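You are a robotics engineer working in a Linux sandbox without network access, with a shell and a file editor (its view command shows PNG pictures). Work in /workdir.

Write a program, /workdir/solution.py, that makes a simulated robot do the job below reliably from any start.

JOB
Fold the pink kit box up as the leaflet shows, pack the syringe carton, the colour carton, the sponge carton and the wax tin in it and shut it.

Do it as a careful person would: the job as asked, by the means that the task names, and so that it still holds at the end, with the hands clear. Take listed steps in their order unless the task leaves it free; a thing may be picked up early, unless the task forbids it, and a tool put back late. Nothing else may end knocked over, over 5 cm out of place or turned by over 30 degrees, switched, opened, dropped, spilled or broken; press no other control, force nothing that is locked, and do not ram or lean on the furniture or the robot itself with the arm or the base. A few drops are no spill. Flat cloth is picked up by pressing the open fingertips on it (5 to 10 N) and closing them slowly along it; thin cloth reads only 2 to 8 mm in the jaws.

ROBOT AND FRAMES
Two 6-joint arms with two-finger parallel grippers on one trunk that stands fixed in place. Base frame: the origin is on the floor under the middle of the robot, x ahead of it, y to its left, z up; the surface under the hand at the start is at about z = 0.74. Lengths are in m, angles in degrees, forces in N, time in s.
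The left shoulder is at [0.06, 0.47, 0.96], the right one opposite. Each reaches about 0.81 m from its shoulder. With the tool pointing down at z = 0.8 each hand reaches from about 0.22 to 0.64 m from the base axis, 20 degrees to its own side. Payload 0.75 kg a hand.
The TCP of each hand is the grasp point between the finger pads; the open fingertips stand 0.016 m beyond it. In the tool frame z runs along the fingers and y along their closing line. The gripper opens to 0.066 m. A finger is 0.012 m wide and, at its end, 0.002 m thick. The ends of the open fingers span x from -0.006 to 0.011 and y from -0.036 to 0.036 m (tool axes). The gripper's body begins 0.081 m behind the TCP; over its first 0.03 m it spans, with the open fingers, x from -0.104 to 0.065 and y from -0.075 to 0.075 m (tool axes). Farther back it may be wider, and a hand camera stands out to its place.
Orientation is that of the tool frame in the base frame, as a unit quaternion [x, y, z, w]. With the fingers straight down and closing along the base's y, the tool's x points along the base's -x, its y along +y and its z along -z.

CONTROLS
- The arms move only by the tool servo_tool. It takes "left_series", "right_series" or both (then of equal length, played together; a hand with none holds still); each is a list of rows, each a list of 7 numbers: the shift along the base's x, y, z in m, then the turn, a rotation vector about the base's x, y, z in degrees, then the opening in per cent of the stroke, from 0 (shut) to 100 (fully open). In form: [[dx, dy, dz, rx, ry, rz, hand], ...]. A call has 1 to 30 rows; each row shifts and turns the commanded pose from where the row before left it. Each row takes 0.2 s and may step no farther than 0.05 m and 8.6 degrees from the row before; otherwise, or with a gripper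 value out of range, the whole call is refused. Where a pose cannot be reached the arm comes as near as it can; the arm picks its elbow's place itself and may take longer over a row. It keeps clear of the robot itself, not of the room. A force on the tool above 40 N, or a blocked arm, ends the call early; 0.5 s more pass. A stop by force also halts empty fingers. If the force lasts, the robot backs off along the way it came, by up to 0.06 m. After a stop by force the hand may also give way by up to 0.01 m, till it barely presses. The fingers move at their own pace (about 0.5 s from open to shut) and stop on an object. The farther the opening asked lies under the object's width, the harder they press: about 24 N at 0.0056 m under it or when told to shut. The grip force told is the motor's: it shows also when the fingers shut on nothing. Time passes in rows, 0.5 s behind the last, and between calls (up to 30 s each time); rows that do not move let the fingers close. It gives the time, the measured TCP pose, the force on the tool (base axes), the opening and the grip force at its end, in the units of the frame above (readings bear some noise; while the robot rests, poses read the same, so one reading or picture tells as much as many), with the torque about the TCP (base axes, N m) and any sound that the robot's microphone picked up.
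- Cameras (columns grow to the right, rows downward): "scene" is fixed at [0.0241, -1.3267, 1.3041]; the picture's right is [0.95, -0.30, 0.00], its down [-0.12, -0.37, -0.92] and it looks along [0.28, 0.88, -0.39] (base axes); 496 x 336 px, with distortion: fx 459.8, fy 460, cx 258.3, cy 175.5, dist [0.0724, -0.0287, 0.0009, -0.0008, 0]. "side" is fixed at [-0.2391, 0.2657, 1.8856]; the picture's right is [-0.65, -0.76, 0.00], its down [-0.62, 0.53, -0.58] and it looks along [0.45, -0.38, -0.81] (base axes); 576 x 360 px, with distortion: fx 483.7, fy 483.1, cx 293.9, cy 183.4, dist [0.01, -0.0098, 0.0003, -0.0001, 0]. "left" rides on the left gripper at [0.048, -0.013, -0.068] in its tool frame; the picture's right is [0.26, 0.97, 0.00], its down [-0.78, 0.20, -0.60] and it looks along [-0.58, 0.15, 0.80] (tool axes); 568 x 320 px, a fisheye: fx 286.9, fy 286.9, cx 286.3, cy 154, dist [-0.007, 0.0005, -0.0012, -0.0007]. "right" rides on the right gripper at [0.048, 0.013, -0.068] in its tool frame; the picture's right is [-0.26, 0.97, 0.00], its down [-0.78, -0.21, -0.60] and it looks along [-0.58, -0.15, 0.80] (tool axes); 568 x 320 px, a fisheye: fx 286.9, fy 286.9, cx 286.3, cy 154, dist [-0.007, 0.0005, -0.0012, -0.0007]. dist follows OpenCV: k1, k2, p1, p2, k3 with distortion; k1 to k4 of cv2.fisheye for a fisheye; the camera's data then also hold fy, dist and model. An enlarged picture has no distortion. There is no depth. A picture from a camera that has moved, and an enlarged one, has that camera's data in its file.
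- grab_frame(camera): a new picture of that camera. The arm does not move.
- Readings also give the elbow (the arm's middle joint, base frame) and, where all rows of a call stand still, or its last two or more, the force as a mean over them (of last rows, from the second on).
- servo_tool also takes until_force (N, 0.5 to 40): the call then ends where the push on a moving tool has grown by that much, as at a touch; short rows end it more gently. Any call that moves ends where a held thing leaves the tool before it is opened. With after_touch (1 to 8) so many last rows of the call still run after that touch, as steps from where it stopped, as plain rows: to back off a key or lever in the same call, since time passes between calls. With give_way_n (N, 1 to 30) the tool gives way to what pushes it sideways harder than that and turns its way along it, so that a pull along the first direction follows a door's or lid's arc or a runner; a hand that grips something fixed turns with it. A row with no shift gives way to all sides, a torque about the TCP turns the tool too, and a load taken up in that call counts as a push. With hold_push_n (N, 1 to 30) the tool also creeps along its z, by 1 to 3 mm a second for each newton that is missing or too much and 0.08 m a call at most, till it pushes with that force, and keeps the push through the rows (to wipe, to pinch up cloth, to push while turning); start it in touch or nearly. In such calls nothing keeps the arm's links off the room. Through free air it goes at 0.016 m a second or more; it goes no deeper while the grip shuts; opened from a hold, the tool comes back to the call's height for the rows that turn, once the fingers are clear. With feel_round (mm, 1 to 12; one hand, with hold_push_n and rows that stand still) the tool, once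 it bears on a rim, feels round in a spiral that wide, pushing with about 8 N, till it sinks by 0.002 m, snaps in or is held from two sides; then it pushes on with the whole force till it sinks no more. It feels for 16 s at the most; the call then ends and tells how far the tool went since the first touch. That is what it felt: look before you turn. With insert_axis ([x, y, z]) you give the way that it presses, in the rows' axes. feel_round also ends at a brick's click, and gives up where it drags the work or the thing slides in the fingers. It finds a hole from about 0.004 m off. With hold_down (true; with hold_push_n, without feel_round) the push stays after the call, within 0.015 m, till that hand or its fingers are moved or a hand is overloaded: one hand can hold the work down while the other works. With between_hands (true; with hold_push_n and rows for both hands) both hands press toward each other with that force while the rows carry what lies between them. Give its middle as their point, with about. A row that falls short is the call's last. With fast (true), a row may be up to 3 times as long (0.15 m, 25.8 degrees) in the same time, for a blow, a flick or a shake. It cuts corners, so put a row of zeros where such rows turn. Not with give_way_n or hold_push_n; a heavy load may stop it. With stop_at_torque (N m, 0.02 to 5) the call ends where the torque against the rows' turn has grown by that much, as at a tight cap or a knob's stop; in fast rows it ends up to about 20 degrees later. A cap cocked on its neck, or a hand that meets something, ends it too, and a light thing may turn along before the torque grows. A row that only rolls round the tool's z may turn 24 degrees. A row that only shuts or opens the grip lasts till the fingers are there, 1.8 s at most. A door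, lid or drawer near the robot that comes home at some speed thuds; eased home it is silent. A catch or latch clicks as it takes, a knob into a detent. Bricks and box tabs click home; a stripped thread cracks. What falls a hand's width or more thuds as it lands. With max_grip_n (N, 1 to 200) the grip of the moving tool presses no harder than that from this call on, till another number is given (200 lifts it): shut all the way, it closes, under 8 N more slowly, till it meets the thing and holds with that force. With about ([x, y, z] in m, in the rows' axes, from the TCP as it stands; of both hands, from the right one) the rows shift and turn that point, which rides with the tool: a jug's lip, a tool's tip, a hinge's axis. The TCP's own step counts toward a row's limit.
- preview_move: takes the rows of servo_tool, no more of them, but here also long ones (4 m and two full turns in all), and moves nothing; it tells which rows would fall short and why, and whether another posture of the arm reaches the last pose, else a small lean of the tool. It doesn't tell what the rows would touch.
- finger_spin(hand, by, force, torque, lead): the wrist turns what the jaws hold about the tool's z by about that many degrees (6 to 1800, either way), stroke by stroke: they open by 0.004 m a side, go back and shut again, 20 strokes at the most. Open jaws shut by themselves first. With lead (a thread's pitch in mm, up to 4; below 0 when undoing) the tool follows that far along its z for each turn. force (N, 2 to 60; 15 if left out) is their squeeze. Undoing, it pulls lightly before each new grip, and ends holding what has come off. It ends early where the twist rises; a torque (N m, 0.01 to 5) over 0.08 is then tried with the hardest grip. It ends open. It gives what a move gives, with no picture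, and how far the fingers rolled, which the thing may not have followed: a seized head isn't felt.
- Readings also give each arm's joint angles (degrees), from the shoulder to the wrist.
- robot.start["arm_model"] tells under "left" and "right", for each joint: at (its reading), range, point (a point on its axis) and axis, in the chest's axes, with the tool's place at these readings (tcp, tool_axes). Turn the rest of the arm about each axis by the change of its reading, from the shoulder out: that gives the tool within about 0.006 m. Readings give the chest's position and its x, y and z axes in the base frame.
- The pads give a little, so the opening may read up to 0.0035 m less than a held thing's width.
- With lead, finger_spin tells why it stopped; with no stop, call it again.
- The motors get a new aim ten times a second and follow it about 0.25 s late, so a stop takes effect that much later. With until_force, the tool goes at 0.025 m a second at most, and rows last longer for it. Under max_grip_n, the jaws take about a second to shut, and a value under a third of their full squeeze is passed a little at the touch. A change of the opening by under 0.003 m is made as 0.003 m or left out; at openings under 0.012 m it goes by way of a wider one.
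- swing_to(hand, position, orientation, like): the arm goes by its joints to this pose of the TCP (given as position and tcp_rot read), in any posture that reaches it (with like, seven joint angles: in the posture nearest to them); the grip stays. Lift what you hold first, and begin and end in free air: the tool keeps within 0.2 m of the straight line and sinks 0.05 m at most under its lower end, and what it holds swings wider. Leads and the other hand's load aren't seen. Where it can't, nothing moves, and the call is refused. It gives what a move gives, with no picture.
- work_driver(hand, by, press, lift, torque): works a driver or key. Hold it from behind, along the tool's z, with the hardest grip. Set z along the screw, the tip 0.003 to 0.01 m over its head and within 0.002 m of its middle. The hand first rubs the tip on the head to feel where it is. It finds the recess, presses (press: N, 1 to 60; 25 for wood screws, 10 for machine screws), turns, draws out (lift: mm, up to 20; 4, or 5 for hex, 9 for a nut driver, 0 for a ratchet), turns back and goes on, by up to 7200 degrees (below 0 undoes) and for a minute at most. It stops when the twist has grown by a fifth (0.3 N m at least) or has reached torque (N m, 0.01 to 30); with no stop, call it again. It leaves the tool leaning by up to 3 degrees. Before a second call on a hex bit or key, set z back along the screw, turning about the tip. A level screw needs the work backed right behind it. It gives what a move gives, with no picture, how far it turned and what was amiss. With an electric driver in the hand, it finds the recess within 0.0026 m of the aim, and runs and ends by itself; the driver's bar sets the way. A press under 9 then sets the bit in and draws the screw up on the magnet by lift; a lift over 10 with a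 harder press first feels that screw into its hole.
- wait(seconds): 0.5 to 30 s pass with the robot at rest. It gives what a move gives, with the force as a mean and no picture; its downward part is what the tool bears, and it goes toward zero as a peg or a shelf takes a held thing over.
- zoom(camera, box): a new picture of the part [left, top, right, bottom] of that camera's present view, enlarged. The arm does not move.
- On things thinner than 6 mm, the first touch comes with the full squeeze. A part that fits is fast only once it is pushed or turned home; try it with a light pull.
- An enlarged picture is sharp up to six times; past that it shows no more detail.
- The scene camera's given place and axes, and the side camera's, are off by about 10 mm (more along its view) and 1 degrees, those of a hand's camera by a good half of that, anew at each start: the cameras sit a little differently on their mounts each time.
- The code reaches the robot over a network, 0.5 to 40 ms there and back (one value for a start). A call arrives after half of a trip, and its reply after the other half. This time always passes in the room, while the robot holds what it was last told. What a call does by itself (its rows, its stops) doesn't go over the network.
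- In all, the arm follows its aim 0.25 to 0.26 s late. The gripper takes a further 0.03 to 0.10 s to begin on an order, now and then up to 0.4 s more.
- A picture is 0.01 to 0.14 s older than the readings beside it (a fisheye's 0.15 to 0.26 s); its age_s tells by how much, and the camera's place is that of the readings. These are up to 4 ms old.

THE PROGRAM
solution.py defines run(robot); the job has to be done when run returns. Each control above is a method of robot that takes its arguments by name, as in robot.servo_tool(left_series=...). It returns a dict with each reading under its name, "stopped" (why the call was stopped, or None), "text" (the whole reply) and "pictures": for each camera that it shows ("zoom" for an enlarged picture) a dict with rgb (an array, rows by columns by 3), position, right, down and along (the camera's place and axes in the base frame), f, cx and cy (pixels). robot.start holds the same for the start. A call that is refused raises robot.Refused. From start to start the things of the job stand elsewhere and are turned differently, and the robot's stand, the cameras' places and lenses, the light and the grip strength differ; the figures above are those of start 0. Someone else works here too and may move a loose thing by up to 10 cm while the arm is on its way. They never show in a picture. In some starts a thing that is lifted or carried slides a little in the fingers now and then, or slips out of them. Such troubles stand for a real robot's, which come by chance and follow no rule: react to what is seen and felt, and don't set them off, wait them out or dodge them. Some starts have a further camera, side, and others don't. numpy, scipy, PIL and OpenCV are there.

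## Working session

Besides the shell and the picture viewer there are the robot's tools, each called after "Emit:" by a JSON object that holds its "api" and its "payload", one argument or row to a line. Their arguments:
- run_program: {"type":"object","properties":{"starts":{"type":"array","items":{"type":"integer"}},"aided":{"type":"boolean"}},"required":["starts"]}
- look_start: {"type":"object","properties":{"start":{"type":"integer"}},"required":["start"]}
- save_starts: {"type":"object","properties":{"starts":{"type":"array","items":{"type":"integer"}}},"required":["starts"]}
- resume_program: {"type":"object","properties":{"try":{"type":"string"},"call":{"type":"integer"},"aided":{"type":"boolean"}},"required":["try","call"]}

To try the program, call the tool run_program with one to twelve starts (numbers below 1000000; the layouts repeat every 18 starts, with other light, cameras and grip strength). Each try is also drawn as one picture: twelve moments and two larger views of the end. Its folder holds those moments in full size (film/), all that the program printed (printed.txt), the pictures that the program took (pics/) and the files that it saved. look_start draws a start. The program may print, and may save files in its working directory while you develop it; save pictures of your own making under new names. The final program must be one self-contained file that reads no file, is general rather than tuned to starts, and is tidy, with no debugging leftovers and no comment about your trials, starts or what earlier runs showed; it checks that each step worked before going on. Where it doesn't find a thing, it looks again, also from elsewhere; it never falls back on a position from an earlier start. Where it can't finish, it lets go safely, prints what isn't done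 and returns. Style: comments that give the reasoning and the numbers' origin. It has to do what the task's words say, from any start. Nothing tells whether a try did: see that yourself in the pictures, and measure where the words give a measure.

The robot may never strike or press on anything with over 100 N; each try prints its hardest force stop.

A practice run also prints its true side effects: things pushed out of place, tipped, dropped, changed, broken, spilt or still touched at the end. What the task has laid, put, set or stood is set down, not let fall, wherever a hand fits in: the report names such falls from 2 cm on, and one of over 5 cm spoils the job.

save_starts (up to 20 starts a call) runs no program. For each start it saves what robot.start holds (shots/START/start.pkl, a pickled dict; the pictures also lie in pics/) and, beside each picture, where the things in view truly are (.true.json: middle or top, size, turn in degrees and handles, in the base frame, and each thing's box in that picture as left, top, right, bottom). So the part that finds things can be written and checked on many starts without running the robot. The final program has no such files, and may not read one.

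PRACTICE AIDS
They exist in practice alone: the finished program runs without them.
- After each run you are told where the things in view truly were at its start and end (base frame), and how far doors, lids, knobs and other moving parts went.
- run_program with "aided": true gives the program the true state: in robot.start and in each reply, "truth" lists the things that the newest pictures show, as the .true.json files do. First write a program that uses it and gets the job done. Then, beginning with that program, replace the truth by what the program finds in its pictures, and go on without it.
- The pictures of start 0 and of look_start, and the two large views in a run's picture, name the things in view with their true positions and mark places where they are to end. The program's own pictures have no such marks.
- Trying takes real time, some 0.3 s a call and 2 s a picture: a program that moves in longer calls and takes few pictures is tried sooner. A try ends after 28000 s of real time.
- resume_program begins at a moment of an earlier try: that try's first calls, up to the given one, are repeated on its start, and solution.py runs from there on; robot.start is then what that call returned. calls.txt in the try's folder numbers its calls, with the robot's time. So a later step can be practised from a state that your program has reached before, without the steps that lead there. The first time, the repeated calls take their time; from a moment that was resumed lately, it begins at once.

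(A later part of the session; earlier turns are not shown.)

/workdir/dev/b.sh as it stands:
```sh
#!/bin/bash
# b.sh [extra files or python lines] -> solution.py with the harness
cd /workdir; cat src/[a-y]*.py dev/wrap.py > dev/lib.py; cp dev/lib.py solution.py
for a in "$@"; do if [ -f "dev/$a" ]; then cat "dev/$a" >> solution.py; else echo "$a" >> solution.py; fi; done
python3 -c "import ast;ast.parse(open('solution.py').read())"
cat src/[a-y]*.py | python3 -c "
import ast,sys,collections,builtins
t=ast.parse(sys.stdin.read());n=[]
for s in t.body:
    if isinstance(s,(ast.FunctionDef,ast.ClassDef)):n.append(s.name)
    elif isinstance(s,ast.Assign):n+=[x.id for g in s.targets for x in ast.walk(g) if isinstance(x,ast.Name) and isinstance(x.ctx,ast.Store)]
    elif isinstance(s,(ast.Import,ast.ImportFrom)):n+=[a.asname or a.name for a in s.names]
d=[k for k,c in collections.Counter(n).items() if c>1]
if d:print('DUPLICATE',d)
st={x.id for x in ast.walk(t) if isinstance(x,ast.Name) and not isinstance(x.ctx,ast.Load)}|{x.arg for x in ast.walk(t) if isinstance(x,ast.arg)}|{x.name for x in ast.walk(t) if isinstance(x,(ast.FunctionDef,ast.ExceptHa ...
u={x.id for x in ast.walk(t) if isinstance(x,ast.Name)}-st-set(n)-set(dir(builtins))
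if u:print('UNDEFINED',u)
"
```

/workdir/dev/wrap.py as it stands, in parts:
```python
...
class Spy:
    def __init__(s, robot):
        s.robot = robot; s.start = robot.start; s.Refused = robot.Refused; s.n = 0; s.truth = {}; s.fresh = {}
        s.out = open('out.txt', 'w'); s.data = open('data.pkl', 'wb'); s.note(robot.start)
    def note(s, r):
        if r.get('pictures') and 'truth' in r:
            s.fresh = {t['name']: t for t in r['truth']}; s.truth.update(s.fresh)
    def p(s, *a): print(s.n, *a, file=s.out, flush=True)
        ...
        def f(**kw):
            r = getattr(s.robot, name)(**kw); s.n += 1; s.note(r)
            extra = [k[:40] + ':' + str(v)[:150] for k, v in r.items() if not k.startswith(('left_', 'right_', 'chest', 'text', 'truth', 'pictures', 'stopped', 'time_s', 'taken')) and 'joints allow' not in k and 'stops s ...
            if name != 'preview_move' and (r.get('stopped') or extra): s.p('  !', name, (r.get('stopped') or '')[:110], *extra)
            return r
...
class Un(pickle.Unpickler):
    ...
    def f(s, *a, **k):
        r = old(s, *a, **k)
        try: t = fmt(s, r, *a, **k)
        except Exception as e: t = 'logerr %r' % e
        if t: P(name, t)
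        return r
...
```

```bash
cd /workdir; cat src/h_fold.py
```

```text
# ----------------------------------------------------------------------------------------- folding

def set_left_by(angle):
    """The angle that a crease keeps after 30 s at a larger one; the law was measured on this card."""
    return 0.632 * (angle - 10) + 1


def overfold_for(kept):
    return (kept - 1) / 0.632 + 10


LYING = 15  # below this angle the cameras cannot tell a panel from one that lies on the table


class Compass:
    """One hand raising a panel the way a pair of compasses draws an arc.

    One fingertip, the needle, holds the parent panel down at some distance from the crease. The
    other takes the panel by its free edge, and follows that edge's arc as the hand leans about the
    needle and the jaws close. Points here are (distance beyond the crease, height).
    """

    def __init__(self, name, length, along, yaw):
        i = INDEX[name]
        self.name, self.length, self.yaw = name, length, yaw
        self.away, self.tangent = AWAY[i], -AXIS[i]
        self.origin = self.away * (self.away @ PIVOT[i]) + abs(self.tangent) * along
        self.needle = 1 if (rot(Z, yaw) @ Y) @ self.away < 0 else -1

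    def pose(self, distance, lean, width, z=CARD):
        return hand(self.origin - self.away * distance + z * Z, self.yaw, lean, heading(-self.away), self.needle, width)

    def edge(self, distance, angle):
        """From the needle to the lower corner of the panel's free edge."""
        return self.length * unit(angle) + CARD / 2 * unit(angle - 90) + (distance, -CARD / 2)

    def width(self, distance, lean, angle):
        """The opening at which the other finger touches the panel: its edge, or its face."""
        if angle < lean + 84:
            edge = self.edge(distance, angle)
            return edge @ unit(lean) - 0.1 * max(0, edge @ unit(lean + 90))  # the pad is 6 degrees askew
        normal = unit(angle - 90)
        return (CARD / 2 + normal @ (distance, -CARD / 2)) / max(unit(lean) @ normal, 0.05)

    def plan(self, start, end):
        """The needle's distance, and rows of (lean, opening, angle) as far as one go can take it."""
        flat = start < LYING
        # On a flat panel the other tip stands on the table, one thickness of card below the needle.
        lean = -2.6 if flat else float(np.clip(start - 52, -1, 20))
        # The open jaws leave 5 mm of play beside the edge.
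        distance = max(d for d in np.arange(5, 42, 0.5) if self.width(d, lean, start) < OPEN - 4.8)
        held_at = self.edge(distance, start) @ unit(lean + 90)
        # Beyond 27 degrees the needle slips under a flat panel's grip. The edge may slide along the
        # pad only from a steep start: that drags at the needle, which then pierces if it leans more.
        may_slide = start >= 44
        steepest = 27 if flat else 32 if may_slide else 38
        rows = [(lean, self.width(distance, lean, start), start)]
        for angle in np.arange(start + 1, end + 0.1):
            edge = self.edge(distance, angle)
            sticking = heading(edge) - np.degrees(np.arcsin(min(1, held_at / norm(edge))))
            if sticking > steepest and not may_slide:
                break
            lean = min(steepest, max(lean, sticking, angle - 65), lean + 1)
            # Below 12 mm the jaws move by way of a wider opening, which would stab the card.
            if self.width(distance, lean, angle) < (14.5 if may_slide else 36):
                break
            rows.append((lean, self.width(distance, lean, angle), angle))
        return distance, np.array(rows)

    def needs(self, arm):
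        flat, middle, steep = (self.plan(start, 0)[0] for start in (0, 30, 60))
        return [(arm, self.pose(flat, -3, OPEN), -21 * Z), (arm, self.pose(flat, 27, 50), -21 * Z),
                (arm, self.pose(flat, -3, OPEN, 75), NO_PUSH), (arm, self.pose(middle, 38, 45), -13 * Z),
                (arm, self.pose(steep, 32, 15), -16 * Z),
                (arm, self.pose(middle, 38, OPEN) @ shift(0, 0, -20), NO_PUSH)]


def spaced(rows, count):
    return rows[np.round(np.linspace(0, len(rows) - 1, count)).astype(int)]


def ear_pose(box, name, angle, gap=0.0):
    """Tool pose and opening with the outer fingertip behind an ear that stands at an angle.

    The tip pushes 15 mm from the ear's end and low down: pushed at its top, the ear would bend the
    side instead. The hand leans away from the box, and the jaws close across it.
    """
    i = INDEX[name]
    su, sv = np.sign(PIVOT[i, :2])
    angles = box.angles.copy()
    angles[PARENT[i]], angles[i] = min(90, angles[PARENT[i]] + 3), angle
    F = panel_frames(angles)[i]
    point = apply(F, (su * 102, sv * (abs(CORNERS[i][:, 1]).max() - 15), 0))
    point[2] = np.clip(point[2], 11, 14)
    opening = float(min(np.clip(40 - 0.3 * angle, 26, 50) + gap, OPEN))
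    R = rot(Y, -su * np.clip((angle - 70) / 4, 0, 15)) @ hand((0, 0, 0), -90, 28, 90 * sv)[:3, :3]
    end = grid([-1.35, 8.5], np.sign(R[0, 1] * su) * (opening / 2 + np.array([0, 2.1])), [16]).reshape(-1, 3)
    ahead = ((end - end.mean(0)) @ R.T @ F[:3, 2]).max() + gap
    return frame(R, point - R @ end.mean(0) - ahead * F[:3, 2] * (1, 1, 0) / norm(F[:2, 2])), opening


def scoop_pose(v, z, lean, opening=OPEN):
    """The left hand before the middle of the front wall, with its lower fingertip at (v, z)."""
    return hand((0, v, z), 0, lean, 90, 1, opening)


def fork_pose(wall, slope, opening=CARD):
    """The left hand along the inner wall, 12 mm from its crease, for these angles to the table."""
    tip = FRONT_CREASE + 53.8 * unit(wall + 1) + 12 * unit(slope) + CARD / 2 * unit(slope - 90)
    return scoop_pose(*tip, 90 - slope, opening)


def rolling_pose(wall, top, inner, along, lean, gap):
    """The left hand's pose and opening for these angles of the front's three creases.

    Its upper fingertip is on the inner wall, `along` from its crease. Its lower one is behind the
    front wall's outer face by `gap`.
    """
    slope = wall + top + inner
    upper = 47.1 * unit(wall) + 6.7 * unit(wall + top) + along * unit(slope) + CARD / 2 * unit(slope - 90)
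    opening = (gap + CARD / 2 - upper @ unit(wall - 90)) / (unit(-lean) @ unit(wall - 90))
    return hand((ROLL_AT, *(FRONT_CREASE + upper)), 0, lean, 90, -1, opening), opening


def pinch_pose(opening):
    """The left hand low astride the upright front wall, its outer finger on the wall."""
    return hand((ROLL_AT, 78.1, 18), 0, 0, 90, 1, opening)


def front_pin(u):
    """Where the right hand holds the base: in line with a push at u, or the box would turn."""
    return hand((u * 0.9, -15, 0), -90, 25, -90)


FRONT_CREASE = np.array([76.6, CARD / 2])
ROLL_AT, PRESS_AT = 54, -57  # u of the two hands on the front wall: over its tabs, clear of each other
# The arguments of rolling_pose as the inner wall is rolled over, and the force (v, z) that creases
# of about 0.28 N m ask for. The wall stays some degrees short of upright while the inner wall
# passes over the ears: pushed in by the wall, they would jam it.
ROLLING = ((60, 6, 80, 37, 46, 10, -2, -1), (72, 9, 96, 37, 32, 3, -2, -3), (80, 11, 108, 37, 18, 0, -1, -4),
           (84, 11, 118, 38, 8, 0, 0, -4), (87, 12, 128, 39, 3, 0, 0, -4), (89, 13, 136, 41, 0, 0, 0, -4))
INNER_WALL = Compass('inner wall', 44, 0, 0)
EAR_GAP = 21  # the top of a side at 78 degrees stands out by 10 mm; the finger must pass it
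EAR_PIN = {'back': hand((0, 55, 0), 0, 30, 90), 'front': hand((0, -45, 0), 0, 30, -90)}
WALL_PRESS = hand((PRESS_AT, 72, 0), 90, 20, 180)


class Folder(Mover):
    """The leaflet's steps up to the wings and the flap."""

    def needle_share(self, arm, compass):
        """What part of the downward force the needle bears, by the moment about the TCP."""
        R = self.box.pose[:3, :3]
        moment, force = 1000 * arm.reading('moment') @ R, arm.reading('wrist_force') @ R
        return 0.5 + (moment @ compass.tangent + 16 * force @ compass.away) / max(force[2], 8) / max(arm.width, 20)

    def draw_arc(self, arm, compass, end, seconds):
        """One go of the compass from the panel's present angle. Returns the angle reached."""
        box, name = self.box, compass.name
        start = max(box[name], 0)
        distance, rows = compass.plan(start, end)
        lean, force = (-3.0, 20) if start < LYING else (rows[0, 0], 17 if start < 45 else 13)
        self.hover(arm, compass.pose(distance, lean, OPEN, 28 + compass.length * unit(min(start, 90))[1]), OPEN)
        if abs(box[name] - start) > 4:
            return None
        if start >= LYING:
            self.work(arm, compass.pose(distance - 4, lean, OPEN, 11))
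        arm.finger = compass.needle
        self.press(arm, lambda z: compass.pose(distance, lean, OPEN, z), force,
                   sideways=-(4 if start < LYING else 2) * compass.away)
        reached = (self.lift_edge if start < LYING else self.push_edge)(arm, compass, distance, rows, lean, force)
        self.rig.wait(seconds)
        self.release(arm)
        leave = box.pose @ compass.pose(distance + 15, min(rows[-1, 0], 25), OPEN, 62)
        arm.reach([arm.pose @ shift(0, 0, -20), leave], OPEN)
        return reached

    def lift_edge(self, arm, compass, distance, rows, lean, force):
        """Lifts a flat panel by the friction on its cut edge."""
        def stand():
            # The robot presses no deeper while the jaws shut, so the force must settle beforehand.
            self.work(arm, [compass.pose(distance, lean, OPEN - 2)] * 5, **holding(force))

        # Both tips have to be down, the needle bearing the most; that changes within half a degree.
        stand()
        for way, tries in ((-1, 5), (1, 6)):
            for _ in range(tries):
                if (self.needle_share(arm, compass) - 0.7) * way > 0:
                    break
                lean += 0.5 * way
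                stand()
        self.work(arm, [compass.pose(distance, lean, OPEN - k) for k in (2, 3, 4, 5, 5, 5, 5)], 30,
                  max_grip_n=14, **holding(force))
        # Friction barely matches the crease at 15 to 30 degrees; pauses there let the crease give.
        # Later the grip is eased, or it would draw the leaning needle along.
        reached = 0
        for part, grip in zip(np.split(spaced(rows, 18), (6, 9, 12)), (14, 14, 13, 10)):
            self.work(arm, [compass.pose(distance, tilt + lean + 2.6, width) for tilt, width, _ in part],
                      max_grip_n=grip, **holding(force, 15))
            if arm.width < 35:
                break
            reached = part[-1, 2]
            self.rig.wait(12)
        return reached

    def push_edge(self, arm, compass, distance, rows, lean, force):
        """Takes a raised panel farther."""
        start = rows[0, 2]
        path = np.r_[np.linspace((lean, OPEN, start), rows[0], 4)[[1, 2, 3, 3]],
                     spaced(rows, min(36, len(rows) // 3 + 2))]
        # The pads give by about 1.5 mm. A shallow panel is lifted by friction, which takes more.
        squeeze, limit = (4.5, 10) if start < 22 else (1.5, 15)
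        # A leaning tip pierces the card from about 25 N, so it presses less as the lean grows.
        for low, high, most in ((-5, 20, force), (20, 33, 13), (33, 46, 9)):
            part = path[(low <= path[:, 0]) & (path[:, 0] < high)]
            poses = [compass.pose(distance, tilt, width) for tilt, width, _ in part]
            if poses and self.work(arm, poses, part[:, 1] - squeeze, (1 - most) * Z, step=50, turn=8,
                                   max_grip_n=limit, **holding(most, part[-1, 0])):
                break
        return rows[-1, 2]

    def raise_panel(self, compass, least, aim, most):
        """Overfolds a panel until it stays at `least` or more, aiming at `aim`, never past `most`."""
        box, name, arm = self.box, compass.name, self.right
        end = overfold_for(aim)
        for _ in range(14):
            if box[name] >= least:
                return
            self.ensure(compass.needs(arm))
            self.park(self.left)
            start = box[name]
            reached = self.draw_arc(arm, compass, min(end, most), 10 if start < 27 else 30)
            if reached is None:
                continue
            box.expect(name, max(start, set_left_by(reached) - 4), 12)
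            # Folded this far, a side presses its ears on the flat walls, which splays them.
            for ear in (NAMES[i] for i in np.flatnonzero(PARENT == INDEX[name]) if reached > 140):
                box.expect(ear, min(box[ear], -10), 12)
            self.observe(arm, name, within=2.5 if reached > 110 else 6)
            # From a shallow start the needle slides up to the crease, and the go falls short.
            if reached > min(end, most) - 2 and start > 55:
                end += np.clip((aim - box[name]) / 0.632, 0, 14)
        if box[name] < least - 4:
            raise Trouble('the %s stays at %.0f degrees' % (name, box[name]))

    def fold_sides(self):
        """Leaflet, step 2. The window is narrow: the inner wall must pass between the sides, and
        a side that leans outward lifts its ears into the front wall's fold.
        """
        # Each go shifts the blank toward the needle, so the far side first takes it off the leaflet.
        for name in ('far side', 'near side'):
            self.raise_panel(Compass(name, 46.7, 0, 90), 85, 91, 160)

    def ear_needs(self):
        needs = [(self.left, EAR_PIN['back'], -20 * Z), (self.right, EAR_PIN['front'], -20 * Z)]
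        for end, part, angle in itertools.product(('near', 'far'), ('back', 'front'), (-14, 60, 160)):
            M, _ = ear_pose(STANDING, '%s %s ear' % (end, part), angle, EAR_GAP * (angle < 0))
            needs.append((self.right if part == 'back' else self.left, M, NO_PUSH))
        return needs

    def pin(self, arm, M, force, lean):
        """Holds the base down with shut fingers, so that the other hand can push the box."""
        self.hover(arm, shift(0, 0, 75) @ M, OPEN)
        arm.reach(self.box.pose @ shift(0, 0, 60) @ M, 0)
        self.press(arm, lambda z: shift(0, 0, z + 1) @ M, force, lean)

    def sweep_ear(self, arm, name, end):
        box = self.box
        start = box[name]
        M, opening = ear_pose(box, name, start, EAR_GAP)
        self.hover(arm, shift(0, 0, 60) @ M, opening)
        arm.reach(box.pose @ ear_pose(box, name, start, EAR_GAP)[0], step=15, within=2.5)
        poses, openings = zip(*(ear_pose(box, name, a) for a in np.linspace(start, end, int((end - start) / 8) + 2)))
        stopped = self.work(arm, poses, openings)
        for _ in range(0 if stopped else 3):
            arm.make_up()
        self.rig.wait(30)
        back = [ear_pose(box, name, a)[0] for a in np.linspace(end, set_left_by(end) - 22, 8)]
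        arm.trim = np.zeros(3)
        self.work(arm, back)
        arm.reach(box.pose @ shift(0, 0, 60) @ back[-1])

    def fold_ears(self):
        """Leaflet, step 3. The front ears must not stand in the way of the inner wall, and the back
        ears not in the way of the back wall.
        """
        box = self.box
        for part, arm, least, aim in (('back', self.right, 88, 94), ('front', self.left, 84, 88)):
            names = [name for name in ('near %s ear' % part, 'far %s ear' % part) if box[name] < least]
            if not names:
                continue
            self.ensure(self.ear_needs() + self.front_needs())
            self.park(arm)
            self.pin(self.other(arm), EAR_PIN[part], 18, 30)
            for name in names:
                end = overfold_for(aim) - 3
                self.observe(arm, name)
                for _ in range(4):
                    self.sweep_ear(arm, name, end)
                    box.expect(name, set_left_by(end) - 3, 12)
                    self.observe(arm, name)
                    if box[name] >= least:
                        break
                    end = min(end + np.clip((aim - box[name]) / 0.632, 0, 12), 172)
                if box[name] < least - 5:
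                    raise Trouble('the %s stays at %.0f degrees' % (name, box[name]))
            self.lift_off(self.other(arm))

    def front_needs(self):
        left, right = self.left, self.right
        return INNER_WALL.needs(left)[:3] + [
            (left, scoop_pose(183, 4, 45), NO_PUSH), (left, scoop_pose(77, 42, 58), -8 * Y),
            (left, fork_pose(0, 112), -8 * Z), (left, fork_pose(55, 108), -5 * Y),
            (left, rolling_pose(*ROLLING[3][:6])[0], -9 * Z), (left, pinch_pose(10), -9 * Z),
            (right, front_pin(0), -19 * Z), (right, front_pin(ROLL_AT), -19 * Z),
            (right, shift(0, 0, 50) @ WALL_PRESS, -30 * Z), (right, shift(0, 0, 90) @ WALL_PRESS, NO_PUSH)]

    def front_locked(self):
        """Unless its tabs hold it, the front wall springs back to 60 degrees or so."""
        return self.box['front wall'] > 82 and self.box['wall top'] + self.box['inner wall'] > 160

    def observe_front(self, wall, top, inner, doubt, top_doubt):
        """The wall's top is too narrow to be measured well, so its angle is mostly taken as given."""
        self.box.expect('front wall', wall, doubt)
        self.box.expect('wall top', top, top_doubt)
        self.box.expect('inner wall', inner, doubt)
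        self.observe(self.left, 'front wall', within=4)

    def crease_inner_wall(self):
        """Bends the inner wall's own crease beforehand, and leaves the front wall half raised.

        Of two fresh creases in a row the first takes all the bend, and the tabs would then strike
        the base short of their slots. Pressed on the table, the first one is spared.
        """
        box, left = self.box, self.left
        if box['front wall'] < 8:
            # The edge of a flat panel has to be lifted before a finger goes under it.
            self.park(self.right)
            box.expect('inner wall', 0, 0.5)
            self.draw_arc(left, INNER_WALL, 90, 1)
            box.expect('inner wall', 12, 4)
        self.pin(self.right, front_pin(0), 17, 25)
        self.hover(left, scoop_pose(185, 55, 45), OPEN)
        left.finger = 1
        left.reach(box.pose @ scoop_pose(184, 3.5, 45), within=1)
        self.work(left, [scoop_pose(170, 3.5, 45), scoop_pose(160, 7, 45), fork_pose(35, 45, OPEN)], push=(0, -2, 2),
                  step=6)
        widths = np.linspace(OPEN, CARD, 9)[1:]
        self.work(left, [fork_pose(35, 45, width) for width in widths], widths)
        left.finger = 0
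        left.grip(0)
        if left.width > 1:
            self.work(left, [fork_pose(20, 55), fork_pose(0, 65)], push=-8 * Z, step=6, turn=4)
            self.work(left, [fork_pose(0, slope) for slope in (80, 95, 112)], turn=4)
            self.rig.wait(20)
            self.work(left, [fork_pose(10, 105), fork_pose(30, 105), fork_pose(55, 108)], push=(0, -3, 2), step=6)
            self.rig.wait(10)
            self.work(left, [fork_pose(42, 98), fork_pose(28, 88)], push=NO_PUSH, step=6)
            expected = (28, 2, 56)
        else:
            expected = (10, 0, 9)
        left.grip(30, rows=3)
        left.reach(left.pose @ shift(0, 0, -55), step=12)
        self.observe_front(*expected, 12, 2)

    def stand_front_wall(self):
        """Gets the lower finger under the half raised wall, and pushes it 41 mm from its crease."""
        box, left = self.box, self.left
        if not self.right.load.any():
            self.pin(self.right, front_pin(0), 17, 25)
        self.hover(left, scoop_pose(185, 65, 45), OPEN)
        left.finger = 1
        left.reach(box.pose @ scoop_pose(125, 5, 45), step=12)
        way = [scoop_pose(*(FRONT_CREASE + 41 * unit(a) + CARD / 2 * unit(a - 90)), lean)
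               for a, lean in ((33, 48), (50, 52), (65, 56), (80, 58), (92, 58))]
        if not self.work(left, way, push=-5 * Y, step=6):
            left.make_up()
            self.rig.wait(25)
        left.trim = np.zeros(3)
        self.work(left, [scoop_pose(100, 36, 55), scoop_pose(118, 32, 52), scoop_pose(180, 82, 50)], push=NO_PUSH,
                  step=10)
        left.finger = 0
        self.observe_front(48, box['wall top'], box['inner wall'], 10, 2)

    def raise_front(self):
        """Leaflet, step 4."""
        box = self.box
        for _ in range(6):
            creased = box['wall top'] + box['inner wall'] > 35
            if creased and box['front wall'] > 40:
                break
            if not self.right.load.any():
                self.ensure(self.front_needs())
            if creased:
                self.stand_front_wall()
            else:
                self.crease_inner_wall()
        else:
            raise Trouble('the front wall stays at %.0f degrees' % box['front wall'])
        if self.right.load.any():
            self.lift_off(self.right)

    def roll_front(self):
        """Leaflet, step 5: the left hand rolls the inner wall over the ears and pinches it to the
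        front wall; the right hand presses on their top until the tabs click into their slots.
        """
        box, left, right = self.box, self.left, self.right
        if self.front_locked():
            return box.lock_front()
        self.ensure(self.front_needs())
        self.park(left)
        self.pin(right, front_pin(ROLL_AT), 17, 25)
        wall, top, inner = box['front wall'], box['wall top'], box['inner wall']
        rows = [(a, *((b, c) if b + c > top + inner else (top, inner)), *rest)
                for a, b, c, *rest in ROLLING if a > min(wall, 80)]
        M, opening = rolling_pose(wall, top, inner - 18, 37, rows[0][4], 16)
        self.hover(left, shift(0, 0, 50) @ M, OPEN)
        left.finger = -1
        left.reach(box.pose @ M, opening, within=2)
        for row in rows:
            M, opening = rolling_pose(*row[:6])
            if self.work(left, M, [opening - 1.5], (0, *row[6:]), step=6, turn=4):
                raise Trouble('the inner wall jammed')
            left.make_up(0)
        left.finger = 0
        for _ in range(4):
            # The pinch must be low to have leverage, and the jaws only slide down while they are slack.
            self.work(left, [pinch_pose(24)] * 3, 24, -3 * Z)
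            for _ in range(4):
                if left.miss[2] < -1.5:
                    left.make_up(3)
            self.work(left, [pinch_pose(w) for w in (20, 16, 12, 10, 10, 10, 10)], [18, 13] + [0] * 5, NO_PUSH)
            if left.width < 10.5:  # three layers of card
                break
        left.goal, left.trim = left.pose, np.zeros(3)
        left.grip(0, 12)  # eased, so that the inner wall can slide down
        for name, angle in (('front wall', 90), ('wall top', 60), ('inner wall', 120)):
            box.expect(name, angle, 1)
        self.lift_off(right, 40)
        right.reach(box.pose @ hand((-20, -60, 100), 0, 25, -110))
        caught = any(self.press_tabs(v) for v in (0, 1.5, -1.5))
        right.reach(box.pose @ shift(-25, -120, 110) @ WALL_PRESS)
        self.park(right)
        left.grip(30)
        self.lift_off(left)
        self.observe_front(*((90, 88, 92, 3, 3) if caught else (54, 32, 78, 20, 8)))
        if not self.front_locked():
            raise Trouble('the tabs of the inner wall did not catch')
        box.lock_front()

    def press_tabs(self, v):
        """Presses on the ridge of the pinched front wall. Tells whether both tabs clicked."""
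        box, right, clicks = self.box, self.right, self.rig.clicks
        right.reach(box.pose @ shift(0, -90, 100) @ WALL_PRESS)
        box.update(right.look())
        # The left forearm passes overhead, so the right hand comes and goes low, over the box.
        low = [shift(0, v - 30, 70) @ WALL_PRESS, shift(0, v, 65) @ WALL_PRESS]
        right.reach(box.pose @ low)
        right.reach(box.pose @ shift(0, v, 59) @ WALL_PRESS, within=1)
        for z, force in ((54, 6), (53, 12), (52, 18), (51, 23), (50, 26), (49, 29), (48, 31), (48, 33)):
            stopped = self.work(right, [shift(0, v, z) @ WALL_PRESS] * 3, push=-force * Z)
            if force > 20 and not stopped and self.rig.clicks == clicks:
                self.rig.wait(10)  # the creases creep, which saves force: the robot stops at 40 N
            slid_off = apply(right.pose, TIP)[2] < 44
            if stopped or slid_off or self.rig.clicks > clicks + 1:
                break
        if self.rig.clicks > clicks + 1:
            # The slots now hold the inner wall, and without the pinch it goes all the way down.
            box.expect('wall top', 88, 3)
            box.expect('inner wall', 92, 3)
            self.left.grip(30)
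            self.work(right, [shift(0, v + 1, 49) @ WALL_PRESS] * 4, push=-28 * Z)
            self.rig.wait(20)
        self.unload(right)
        right.reach([shift(0, 0, 62 - apply(right.pose, TIP)[2]) @ right.pose, box.pose @ low[0]])
        return self.rig.clicks > clicks + 1

    def fold_wings(self):
        """Leaflet, step 6. The wings must pass inside the sides. The flap is left springy: it is
        its pressure on the front wall that keeps the lid shut.
        """
        for name in ('far wing', 'near wing'):
            self.raise_panel(Compass(name, 39, -205, 90), 91, 97, 170)
        self.raise_panel(Compass('flap', 37.5, 0, 0), 52, 61, 115)


STANDING = Box()
STANDING.angles[[INDEX['near side'], INDEX['far side']]] = 90
```

```bash
cd /workdir/dev; awk '/STEP 6/{p=1} /STEP 7/{p=0} p' ../runs/088_start48/out.txt | grep -v ' w [lr] ' | sed -e 's/  */ /g' | cut -c1-110 | head -70; cat ../src/i_lid.py ../src/j_job.py
```

```text
700 STEP 6 fold_wings t=1905 cpu=73
703 see r ok 71/0.71 [366 -11 -6] err [-0.8 -3.9 -0.4]
726 draw_arc fw -0 to 45
728 see r ok 139/0.87 [363 -10 -7] err [-1.2 -3.6 0. ] wt=90(93) fw=20(24)?11
730 see r ok 193/0.87 [364 -12 -6] err [-0.9 -4.7 0.6] fw=21(24)?10
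733 see r ok 202/0.87 [364 -9 -7] err [-0.5 -2.5 -0.1] wt=90(93) iw=90(86) fw=22(24)?7
735 see r ok 172/0.81 [363 -10 -7] err [-1.3 -3.4 0.1] fw=22(24)?7
737 see r ok 85/0.76 [364 -12 -7] err [-0.5 -5.1 -0. ] fw=23(24)?6
749 draw_arc fw 23 to 89
751 see r ok 145/0.88 [354 -6 -10] err [-1.4 -4.1 -0.3] wt=90(93) fw=46(45)?10
753 see r ok 189/0.85 [354 -7 -10] err [-0.7 -4.8 -0.2] fw=45(45)
755 see r ok 124/0.82 [354 -7 -10] err [-0.9 -4.8 -0.4]
767 draw_arc fw 45 to 161
769 see r ok 133/0.87 [350 -2 -13] err [-0.7 -3.8 -0.9] wt=90(93) fw=95(96)
769 best_place [380 0 0] room 15
772 see l FAIL 22/0.14 [350 -2 -13] err [-0.7 -3.8 -0.9] wt=90(93) iw=90(86)
774 see l ok 138/0.80 [351 -5 -13] err [ 1.5 -5.9 -0.9] wt=90(93) iw=90(86)
784 see l ok 155/0.81 [380 -2 0] err [-0.9 -6.1 -0.4] wt=90(93) iw=90(86)
784 carry [380, -2, 0]
787 see r ok 52/0.70 [379 0 0] err [-2.1 -4.4 -0. ]
809 draw_arc nw 0 to 45
811 see r ok 277/0.90 [379 1 0] err [-3. -3.4 -0.7] wt=90(93) nw=23(22)?4
813 see r ok 73/0.76 [380 -2 0] err [-1.8 -6. -0.8]
827 draw_arc nw 23 to 91
829 see r ok 261/0.87 [390 5 2] err [-2.7 -3.3 -0.8] wt=90(93) nw=41(39)
831 see r ok 90/0.79 [390 4 2] err [-1.8 -4.3 -0.8]
844 draw_arc nw 40 to 111
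846 see r ok 233/0.89 [399 11 7] err [-2.9 -3.4 -0.6] wt=90(93) nw=65(65)
846 best_place [380 0 0] room 15
849 see l FAIL 26/0.53 [399 11 7] err [-2.9 -3.4 -0.6] wt=90(93) iw=90(86) fbe=93(91)?16
851 see l ok 180/0.86 [401 10 8] err [-0.4 -5.1 -0.5] wt=90(93) iw=90(86) fbe=92(91)
863 see l ok 152/0.81 [380 -1 0] err [-0.8 -6.3 -0.4] wt=90(93) iw=90(86)
863 carry [380, -1, 0]
866 see r ok 92/0.75 [380 0 0] err [-0.9 -5.3 -0.4]
880 draw_arc nw 65 to 161
882 see r ok 324/0.90 [386 7 5] err [-2.3 -3.8 0. ] wt=90(93) nw=93(93)
882 best_place [370 0 0] room 26
885 see l FAIL 24/0.50 [386 7 5] err [-2.3 -3.8 0. ] wt=90(93) iw=90(86) fbe=93(91)?6
887 see l ok 166/0.83 [389 5 5] err [ 0.2 -5.7 -0.1] wt=90(93) iw=90(86) fbe=93(91)?4
898 see l ok 157/0.81 [370 2 0] err [-1.4 -5.4 -0.5] wt=90(93) iw=90(86)
898 carry [370, 2, 0]
923 draw_arc flap 1 to 48
925 see r ok 101/0.83 [369 9 0] err [-1.9 -4.3 -0.2] flap=21(23)?10
927 see r ok 345/0.83 [371 9 0] err [-0. -4.4 -0.5] wt=90(93) flap=24(23)
929 see r ok 76/0.79 [369 9 0] err [-1.6 -3.7 -0.3]
942 draw_arc flap 23 to 97
944 see r ok 95/0.83 [369 28 0] err [-2. -4.2 0. ] wt=90(93) flap=43(40)?5
946 see r ok 77/0.79 [369 28 0] err [-1.8 -3.7 0. ] flap=42(40)?4
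959 draw_arc flap 42 to 104
961 see r ok 91/0.82 [368 50 0] err [-1.8 -3.5 -0.1] wt=90(93) flap=60(59)
# ----------------------------------------------------------------------------- packing and shutting

def on_lid(wall, lid, along, off=CARD / 2):
    """(v, z) of a point at a distance from the lid's crease, `off` outside the middle of its card."""
    return ((76.6, CARD / 2) + 47 * unit(wall) + along * unit(wall + lid) + off * unit(wall + lid - 90)) * (-1, 1)


LID = 143.3  # from its crease to the flap's


def flap_grip(lift, flap, along=19):
    """The right hand on the flap, the lid lifted by an angle; the back wall's crease takes most."""
    at = on_lid(0.8 * lift, 0.2 * lift, LID, 0) + along * unit(lift + flap) * (-1, 1)
    return hand((0, *at), 0, min(45, lift + flap - 90), 90)


def lid_scoop(point, lean, opening=OPEN):
    """The right hand behind the lid, with its lower fingertip at (v, z)."""
    return hand((0, *point), 0, lean, -90, -1, opening)


def straddle(total, along, over=0, opening=36, dip=46):
    """The left hand astride the flap's crease, the lid being `total` degrees from flat.

    The upper fingertip is on the lid; the lower one lies `dip` degrees under the lid's plane.
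    """
    return hand((0, *on_lid(86, total - 86, along, CARD / 2 + over)), 0, dip + total - 180, 90, -1, opening)


RIM_PIN = hand((0, 74.5, 50), 0, 45, 90)        # on top of the front wall
BACK_STOP = hand((0, -84, 34), -90, 35, -90)    # both fingertips just behind the back wall
# Rows of back wall, lid, where the fingertip touches the lid, the hand's lean and its opening. The
# tip moves outward: sliding inward, it would fold the lid before the wall and crush the back ears.
# The lid's end and the flap lie between the jaws, and nearer than 110 mm they would jam there.
RAISING = ((12, 6, 121, 62, OPEN), (25, 12, 121, 65, OPEN), (45, 14, 122, 65, OPEN), (65, 15, 124, 65, OPEN),
           (80, 15, 126, 62, OPEN), (92, 16, 127, 58, OPEN))
CURLING = ((90, 30, 126, 55, OPEN), (89, 48, 120, 50, 30), (88, 62, 105, 45, 0))
HANDOVER = (87, 70, 90, 43, 0)


def lid_push(wall, lid, along, lean, opening, gap=0):
    return lid_scoop(on_lid(wall, lid, along, CARD / 2 + gap), lean, opening)


class Packer(Folder):
    """Packs the things, and shuts the lid as the leaflet's last two steps show."""

    def pack_needs(self):
        return [(self.left, hand((*item.slot[:2], z), item.slot[2]), NO_PUSH)
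                for item in self.items for z in (8, 75)]

    def lid_needs(self):
        left, right = self.left, self.right
        return [(right, M, NO_PUSH) for M in (flap_grip(0, 60), flap_grip(40, 60), lid_scoop((-300, 7), 60),
                                              lid_push(*RAISING[-1]), lid_push(*HANDOVER), BACK_STOP)] + [
            (left, RIM_PIN, -12 * Z), (left, straddle(157, 140, 40), NO_PUSH),
            (left, straddle(180, 122, 0, 55, 0), -8 * Z)]

    def inspect_box(self, items):
        """Looks into the box, and notes which of these items lie in it."""
        view = self.observe(self.left, at=(-25, 0, 10))
        for item in items:
            if not self.sight(item, [view], 2.5):
                self.find(item)
            item.packed = self.lies_packed(item)

    def watched_pose(self):
        """The box's pose as the parked right hand sees it; the left one's view is blocked by its load."""
        box = copy.deepcopy(self.box)
        return box.pose if box.update(self.right.look()) else None

    def pack(self):
        """Sets each thing down in its slot, and sees that it lies there."""
        box, left = self.box, self.left
        for _ in range(12):
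            self.ensure(self.pack_needs() + self.lid_needs())
            item = next((item for item in self.items if not item.packed), None)
            if item is None:
                return
            self.find(item)
            self.fly(self.right, hand(PARKING['right'], 0, 35, -90), OPEN)
            self.observe(left)
            before, grasp = self.watched_pose(), self.best_grasp(left, item, True)
            if self.room_at(box.pose, self.pack_needs()) < -5 or not grasp or not self.pick(left, item, *grasp):
                continue
            u, v, yaw = item.slot
            slot = box.pose @ shift(0, 0, CARD) @ planar(u, v, yaw + 90 - heading(grasp[0][:, 1]))
            if self.hold_over(slot, box.top + 12):
                now = before if before is None else self.watched_pose()
                if before is not None and (now is None or norm(untwist(inv(before) @ now)) > 7):
                    raise Trouble('the box has been moved')
                self.bring(slot, box.top + 12)
            self.inspect_box([thing for thing in self.items if thing.packed or thing is item])
        raise Trouble('the %s is not in the box' % item.name)

    @property
    def lid_total(self):
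        return self.box['back wall'] + self.box['lid']

    def observe_lid(self, arm, wall, lid, doubt):
        self.box.expect('back wall', wall, doubt)
        self.box.expect('lid', lid, doubt)
        self.observe(arm, 'lid', within=5)

    def lift_by_flap(self, lift):
        """Lifts the lid until its creases keep its end high enough for a finger to pass under."""
        box, right = self.box, self.right
        start, flap = self.lid_total, box['flap']
        self.hover(right, flap_grip(start, flap, 80), OPEN)
        right.reach(box.pose @ flap_grip(start, flap, 45), 36)
        right.reach(box.pose @ flap_grip(start, flap), within=2, step=12)
        right.grip(0, 10, rows=7)
        self.work(right, [flap_grip(a, flap) for a in np.linspace(start, lift, 6)[1:]], step=12)
        self.rig.wait(10)
        # Eased back to where the card would hold it, the lid does not spring from the fingers.
        self.work(right, [flap_grip(a, flap) for a in np.linspace(lift, lift / 2, 4)[1:]], step=12)
        right.grip(36, rows=3)
        right.reach(box.pose @ flap_grip(lift / 2, flap, 80))
        self.observe_lid(right, 0.2 * lift, 0.05 * lift, 5)

    def raise_back(self):
        """Leaflet, step 7: the right hand stands the back wall up and curls the lid over the box."""
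        box, left, right = self.box, self.left, self.right
        self.hover(left, shift(0, 0, 50) @ RIM_PIN, OPEN)
        left.reach(box.pose @ shift(0, 0, 5) @ RIM_PIN, 0, within=2)
        self.work(left, [shift(0, 0, z) @ RIM_PIN for z in (2, 0, 0, 0)], push=(0, -1, -12))
        for lift in (42, 50, 58, None):
            end, height = on_lid(box['back wall'], box['lid'], LID)
            if height > 14:
                break
            if lift is None:
                raise Trouble('the lid does not stay off the table')
            self.lift_by_flap(lift)
        rows = [row for row in RAISING + CURLING if row[0] + row[1] > self.lid_total + 5]
        right.finger = -1
        if self.lid_total < 30:
            # The upper finger has to pass over the flap, so the lower one goes in as high as it can.
            z = max(6, height - 12)
            self.hover(right, lid_scoop((-300, z + 60), 60), OPEN)
            right.reach(box.pose @ lid_scoop((-290, z), 60), within=2)
            self.work(right, [lid_scoop((end + 3, z), 60), lid_scoop((end + 16, z + 7), 60)], step=6)
        else:
            behind = (box['back wall'], box['lid'], *(rows or CURLING[-1:])[0][2:])
            right.travel(box.pose @ lid_push(*behind, 45), box.top + 35, behind[-1])
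            right.reach(box.pose @ lid_push(*behind, 8))
        for row in rows:
            if self.work(right, lid_push(*row), [row[-1]], step=10):
                raise Trouble('the lid jammed')
            if row == RAISING[-1]:
                self.rig.wait(15)  # for the back wall's crease to take its set
        self.lift_off(left, 5)
        left.reach(box.pose @ np.array([shift(0, 60, 25) @ RIM_PIN, hand((0, 140, 130), 0, 30, 90)]), 36)
        self.work(right, [lid_push(*HANDOVER)] * 3, 0, step=4)
        right.finger = 0
        box.expect('back wall', HANDOVER[0], 2.5)
        box.expect('lid', HANDOVER[1], 5)

    def tuck_flap(self):
        """Leaflet, step 8: the left hand holds the flap bent in while it lowers the lid, then lets
        it spring against the front wall. The right hand keeps the box from sliding away.
        """
        box, left, right = self.box, self.left, self.right
        left.reach(box.pose @ straddle(self.lid_total, 150, 40), OPEN)
        box.expect('flap', box['flap'], 5)
        if not box.update(left.look()) or not 140 < self.lid_total < 168:
            raise Trouble('the lid does not stand over the box')
        total = self.lid_total
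        left.finger = -1
        left.reach(box.pose @ straddle(total, 140, 25), 36)
        left.reach(box.pose @ straddle(total, 134, 6), within=1.5)
        self.work(left, straddle(total + 1, 132), push=-2 * Z, step=3)
        right.reach([shift(0, 0, 30) @ right.pose, box.pose @ shift(0, -46, 56) @ BACK_STOP])
        right.reach(box.pose @ shift(0, -14, 0) @ BACK_STOP, 50)
        right.reach(box.pose @ BACK_STOP, within=1.5)
        for angle, along, force in ((total, 122, 2), (total, 112, 4), (total, 106, 5), (163, 106, 5), (169, 106, 4)):
            self.work(left, straddle(max(angle, total), along), push=(0, -force, -2), step=3)
        # The lower finger leaves over the front wall as the jaws open and the hand comes upright.
        self.work(left, [straddle(170, 112, 0, 40, 35), straddle(171, 120, 0, 55, 15)], [40, 55], -3 * Z, step=3)
        for angle in (175, 178, 180):
            self.work(left, straddle(angle, 122, 0, 55, 0), push=-Z, step=3)
        for _ in range(3):
            if left.miss[2] < -1:
                left.make_up(3)
        self.rig.wait(30)
        self.lift_off(left)
        right.reach(box.pose @ np.array([shift(0, -15, 0) @ BACK_STOP, shift(0, -50, 70) @ BACK_STOP]))
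        self.park(right)
        box.expect('flap', 87, 3)
        self.observe_lid(left, 87, 90, 6)

    def shut_lid(self):
        if self.lid_total < 175:
            self.ensure(self.lid_needs())
            self.raise_back()
            self.tuck_flap()
        if self.lid_total < 175:
            raise Trouble('the lid stands open by %.0f degrees' % (180 - self.lid_total))


# ----------------------------------------------------------------------------------------- the job

class Job(Packer):
    """The steps in their order, each tried again from a fresh look if it fails."""

    def clear_the_table(self):
        """Chooses where the box is to be folded, and takes the things out of its way."""
        # Of the places with room enough, it takes the nearest to the middle of the arms' common reach.
        self.site = self.best_place(self.ear_needs() + self.front_needs(), planar(375, -50, 0))
        self.make_way(WORK_AREA, between(self.box.pose, self.site, 5))

    def steps(self):
        """(step, what it achieves, the creases that it may leave anywhere if it fails)."""
        front = ('front wall', 'inner wall')
        return [(self.survey, 'finding the box and the things', ()),
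                (self.clear_the_table, 'making room for the box', ()),
                (self.fold_sides, 'folding the sides up', ('near side', 'far side')),
                (self.fold_ears, 'turning the ears in', [name for name in NAMES if 'ear' in name.split()]),
                (self.raise_front, 'raising the front wall', front),
                (self.roll_front, 'locking the front wall', front),
                (self.fold_wings, 'folding the wings and the flap', ('near wing', 'far wing', 'flap')),
                (self.pack, 'packing the things', ()),
                (self.shut_lid, 'shutting the lid', ('back wall', 'lid', 'flap'))]

    def withdraw(self):
        """Puts a held thing back, and takes the hands off the box: last the one that holds it down."""
        if self.carried:
            with suppress(Trouble):
                self.bring(self.carried[-1], self.box.top + 12)
        for arm in sorted(self.rig.arms, key=lambda arm: arm.load[2], reverse=True):
            if apply(arm.pose, TIP)[2] < self.box.top + 25 or arm.load.any():
                with suppress(Trouble):
                    self.release(arm)
                    arm.reach(arm.pose @ shift(0, 0, -45), step=12)
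            with suppress(Trouble):
                self.park(arm)
        self.carried = None

    def take_stock(self, creases):
        """Measures the box anew, these creases from scratch."""
        self.box.doubt = np.maximum(self.box.doubt, 3.5)
        for name in creases:
            self.box.expect(name, self.box[name], 25)
        arm = self.left if 'front wall' in creases or self.box.pose[1, 3] > 0 else self.right
        for name in creases or ['base']:
            self.observe(arm, name, within=5)
        self.park(arm)

    def attempt(self, step, creases):
        """Tells whether the step was done within four tries."""
        for tried in range(4):
            try:
                if tried and self.table:
                    self.take_stock(creases)
                step()
                return True
            except Exception as failure:  # a fit to a picture that shows nothing can fail numerically, too
                print('%s: %s' % (step.__name__.replace('_', ' '), failure))
                self.withdraw()
        return False


def run(robot):
    job = Job(robot)
    steps = job.steps()
    while steps and job.attempt(steps[0][0], steps[0][2]):
        del steps[0]
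    job.withdraw()
    print('Not done: %s.' % ', '.join(what for _, what, _ in steps) if steps else 'The box is packed and shut.')
```

```bash
cd /workdir/dev; python3 - <<'EOF'
s=open('wrap.py').read()
s=s.replace("""            return r
        return f
class Pk""","""            if name == 'servo_tool' and s.watch and s.n % 4 == 0:
                s.note(s.robot.grab_frame(camera='scene')); s.n += 1
            t = s.truth.get('box leaflet')
            if t and (t['centre'], t['yaw']) != s.leaf:
                if s.leaf: s.p('LEAFLET', t['centre'], t['yaw'], [f.name for f in traceback.extract_stack()[-7:-2]], r.get('right_position'), r.get('left_position'))
                s.leaf = (t['centre'], t['yaw'])
            return r
        return f
class Pk""")
s=s.replace("s.note(robot.start)\n","s.note(robot.start); s.leaf = None\n        s.watch = s.truth.get('pink kit box', {'centre': [1]})['centre'][0] < 0.29\n",1)
open('wrap.py','w').write(s)
EOF
./b.sh; sed -n 4,28p wrap.py | cut -c1-150
```

```text
class Spy:
    def __init__(s, robot):
        s.robot = robot; s.start = robot.start; s.Refused = robot.Refused; s.n = 0; s.truth = {}; s.fresh = {}
        s.out = open('out.txt', 'w'); s.data = open('data.pkl', 'wb'); s.note(robot.start); s.leaf = None
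        s.watch = s.truth.get('pink kit box', {'centre': [1]})['centre'][0] < 0.29
    def note(s, r):
        if r.get('pictures') and 'truth' in r:
            s.fresh = {t['name']: t for t in r['truth']}; s.truth.update(s.fresh)
    def p(s, *a): print(s.n, *a, file=s.out, flush=True)
    def __getattr__(s, name):
        def f(**kw):
            r = getattr(s.robot, name)(**kw); s.n += 1; s.note(r)
            extra = [k[:40] + ':' + str(v)[:150] for k, v in r.items() if not k.startswith(('left_', 'right_', 'chest', 'text', 'truth', 'pictures', '
            if name != 'preview_move' and (r.get('stopped') or extra): s.p('  !', name, (r.get('stopped') or '')[:110], *extra)
            if name == 'servo_tool' and s.watch and s.n % 4 == 0:
                s.note(s.robot.grab_frame(camera='scene')); s.n += 1
            t = s.truth.get('box leaflet')
            if t and (t['centre'], t['yaw']) != s.leaf:
                if s.leaf: s.p('LEAFLET', t['centre'], t['yaw'], [f.name for f in traceback.extract_stack()[-7:-2]], r.get('right_position'), r.get('l
                s.leaf = (t['centre'], t['yaw'])
            return r
        return f
class Pk(pickle.Pickler):
    def persistent_id(s, o):
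        if isinstance(o, type) and o.__module__ == View.__module__ and o.__name__ in globals(): return o.__name__
```

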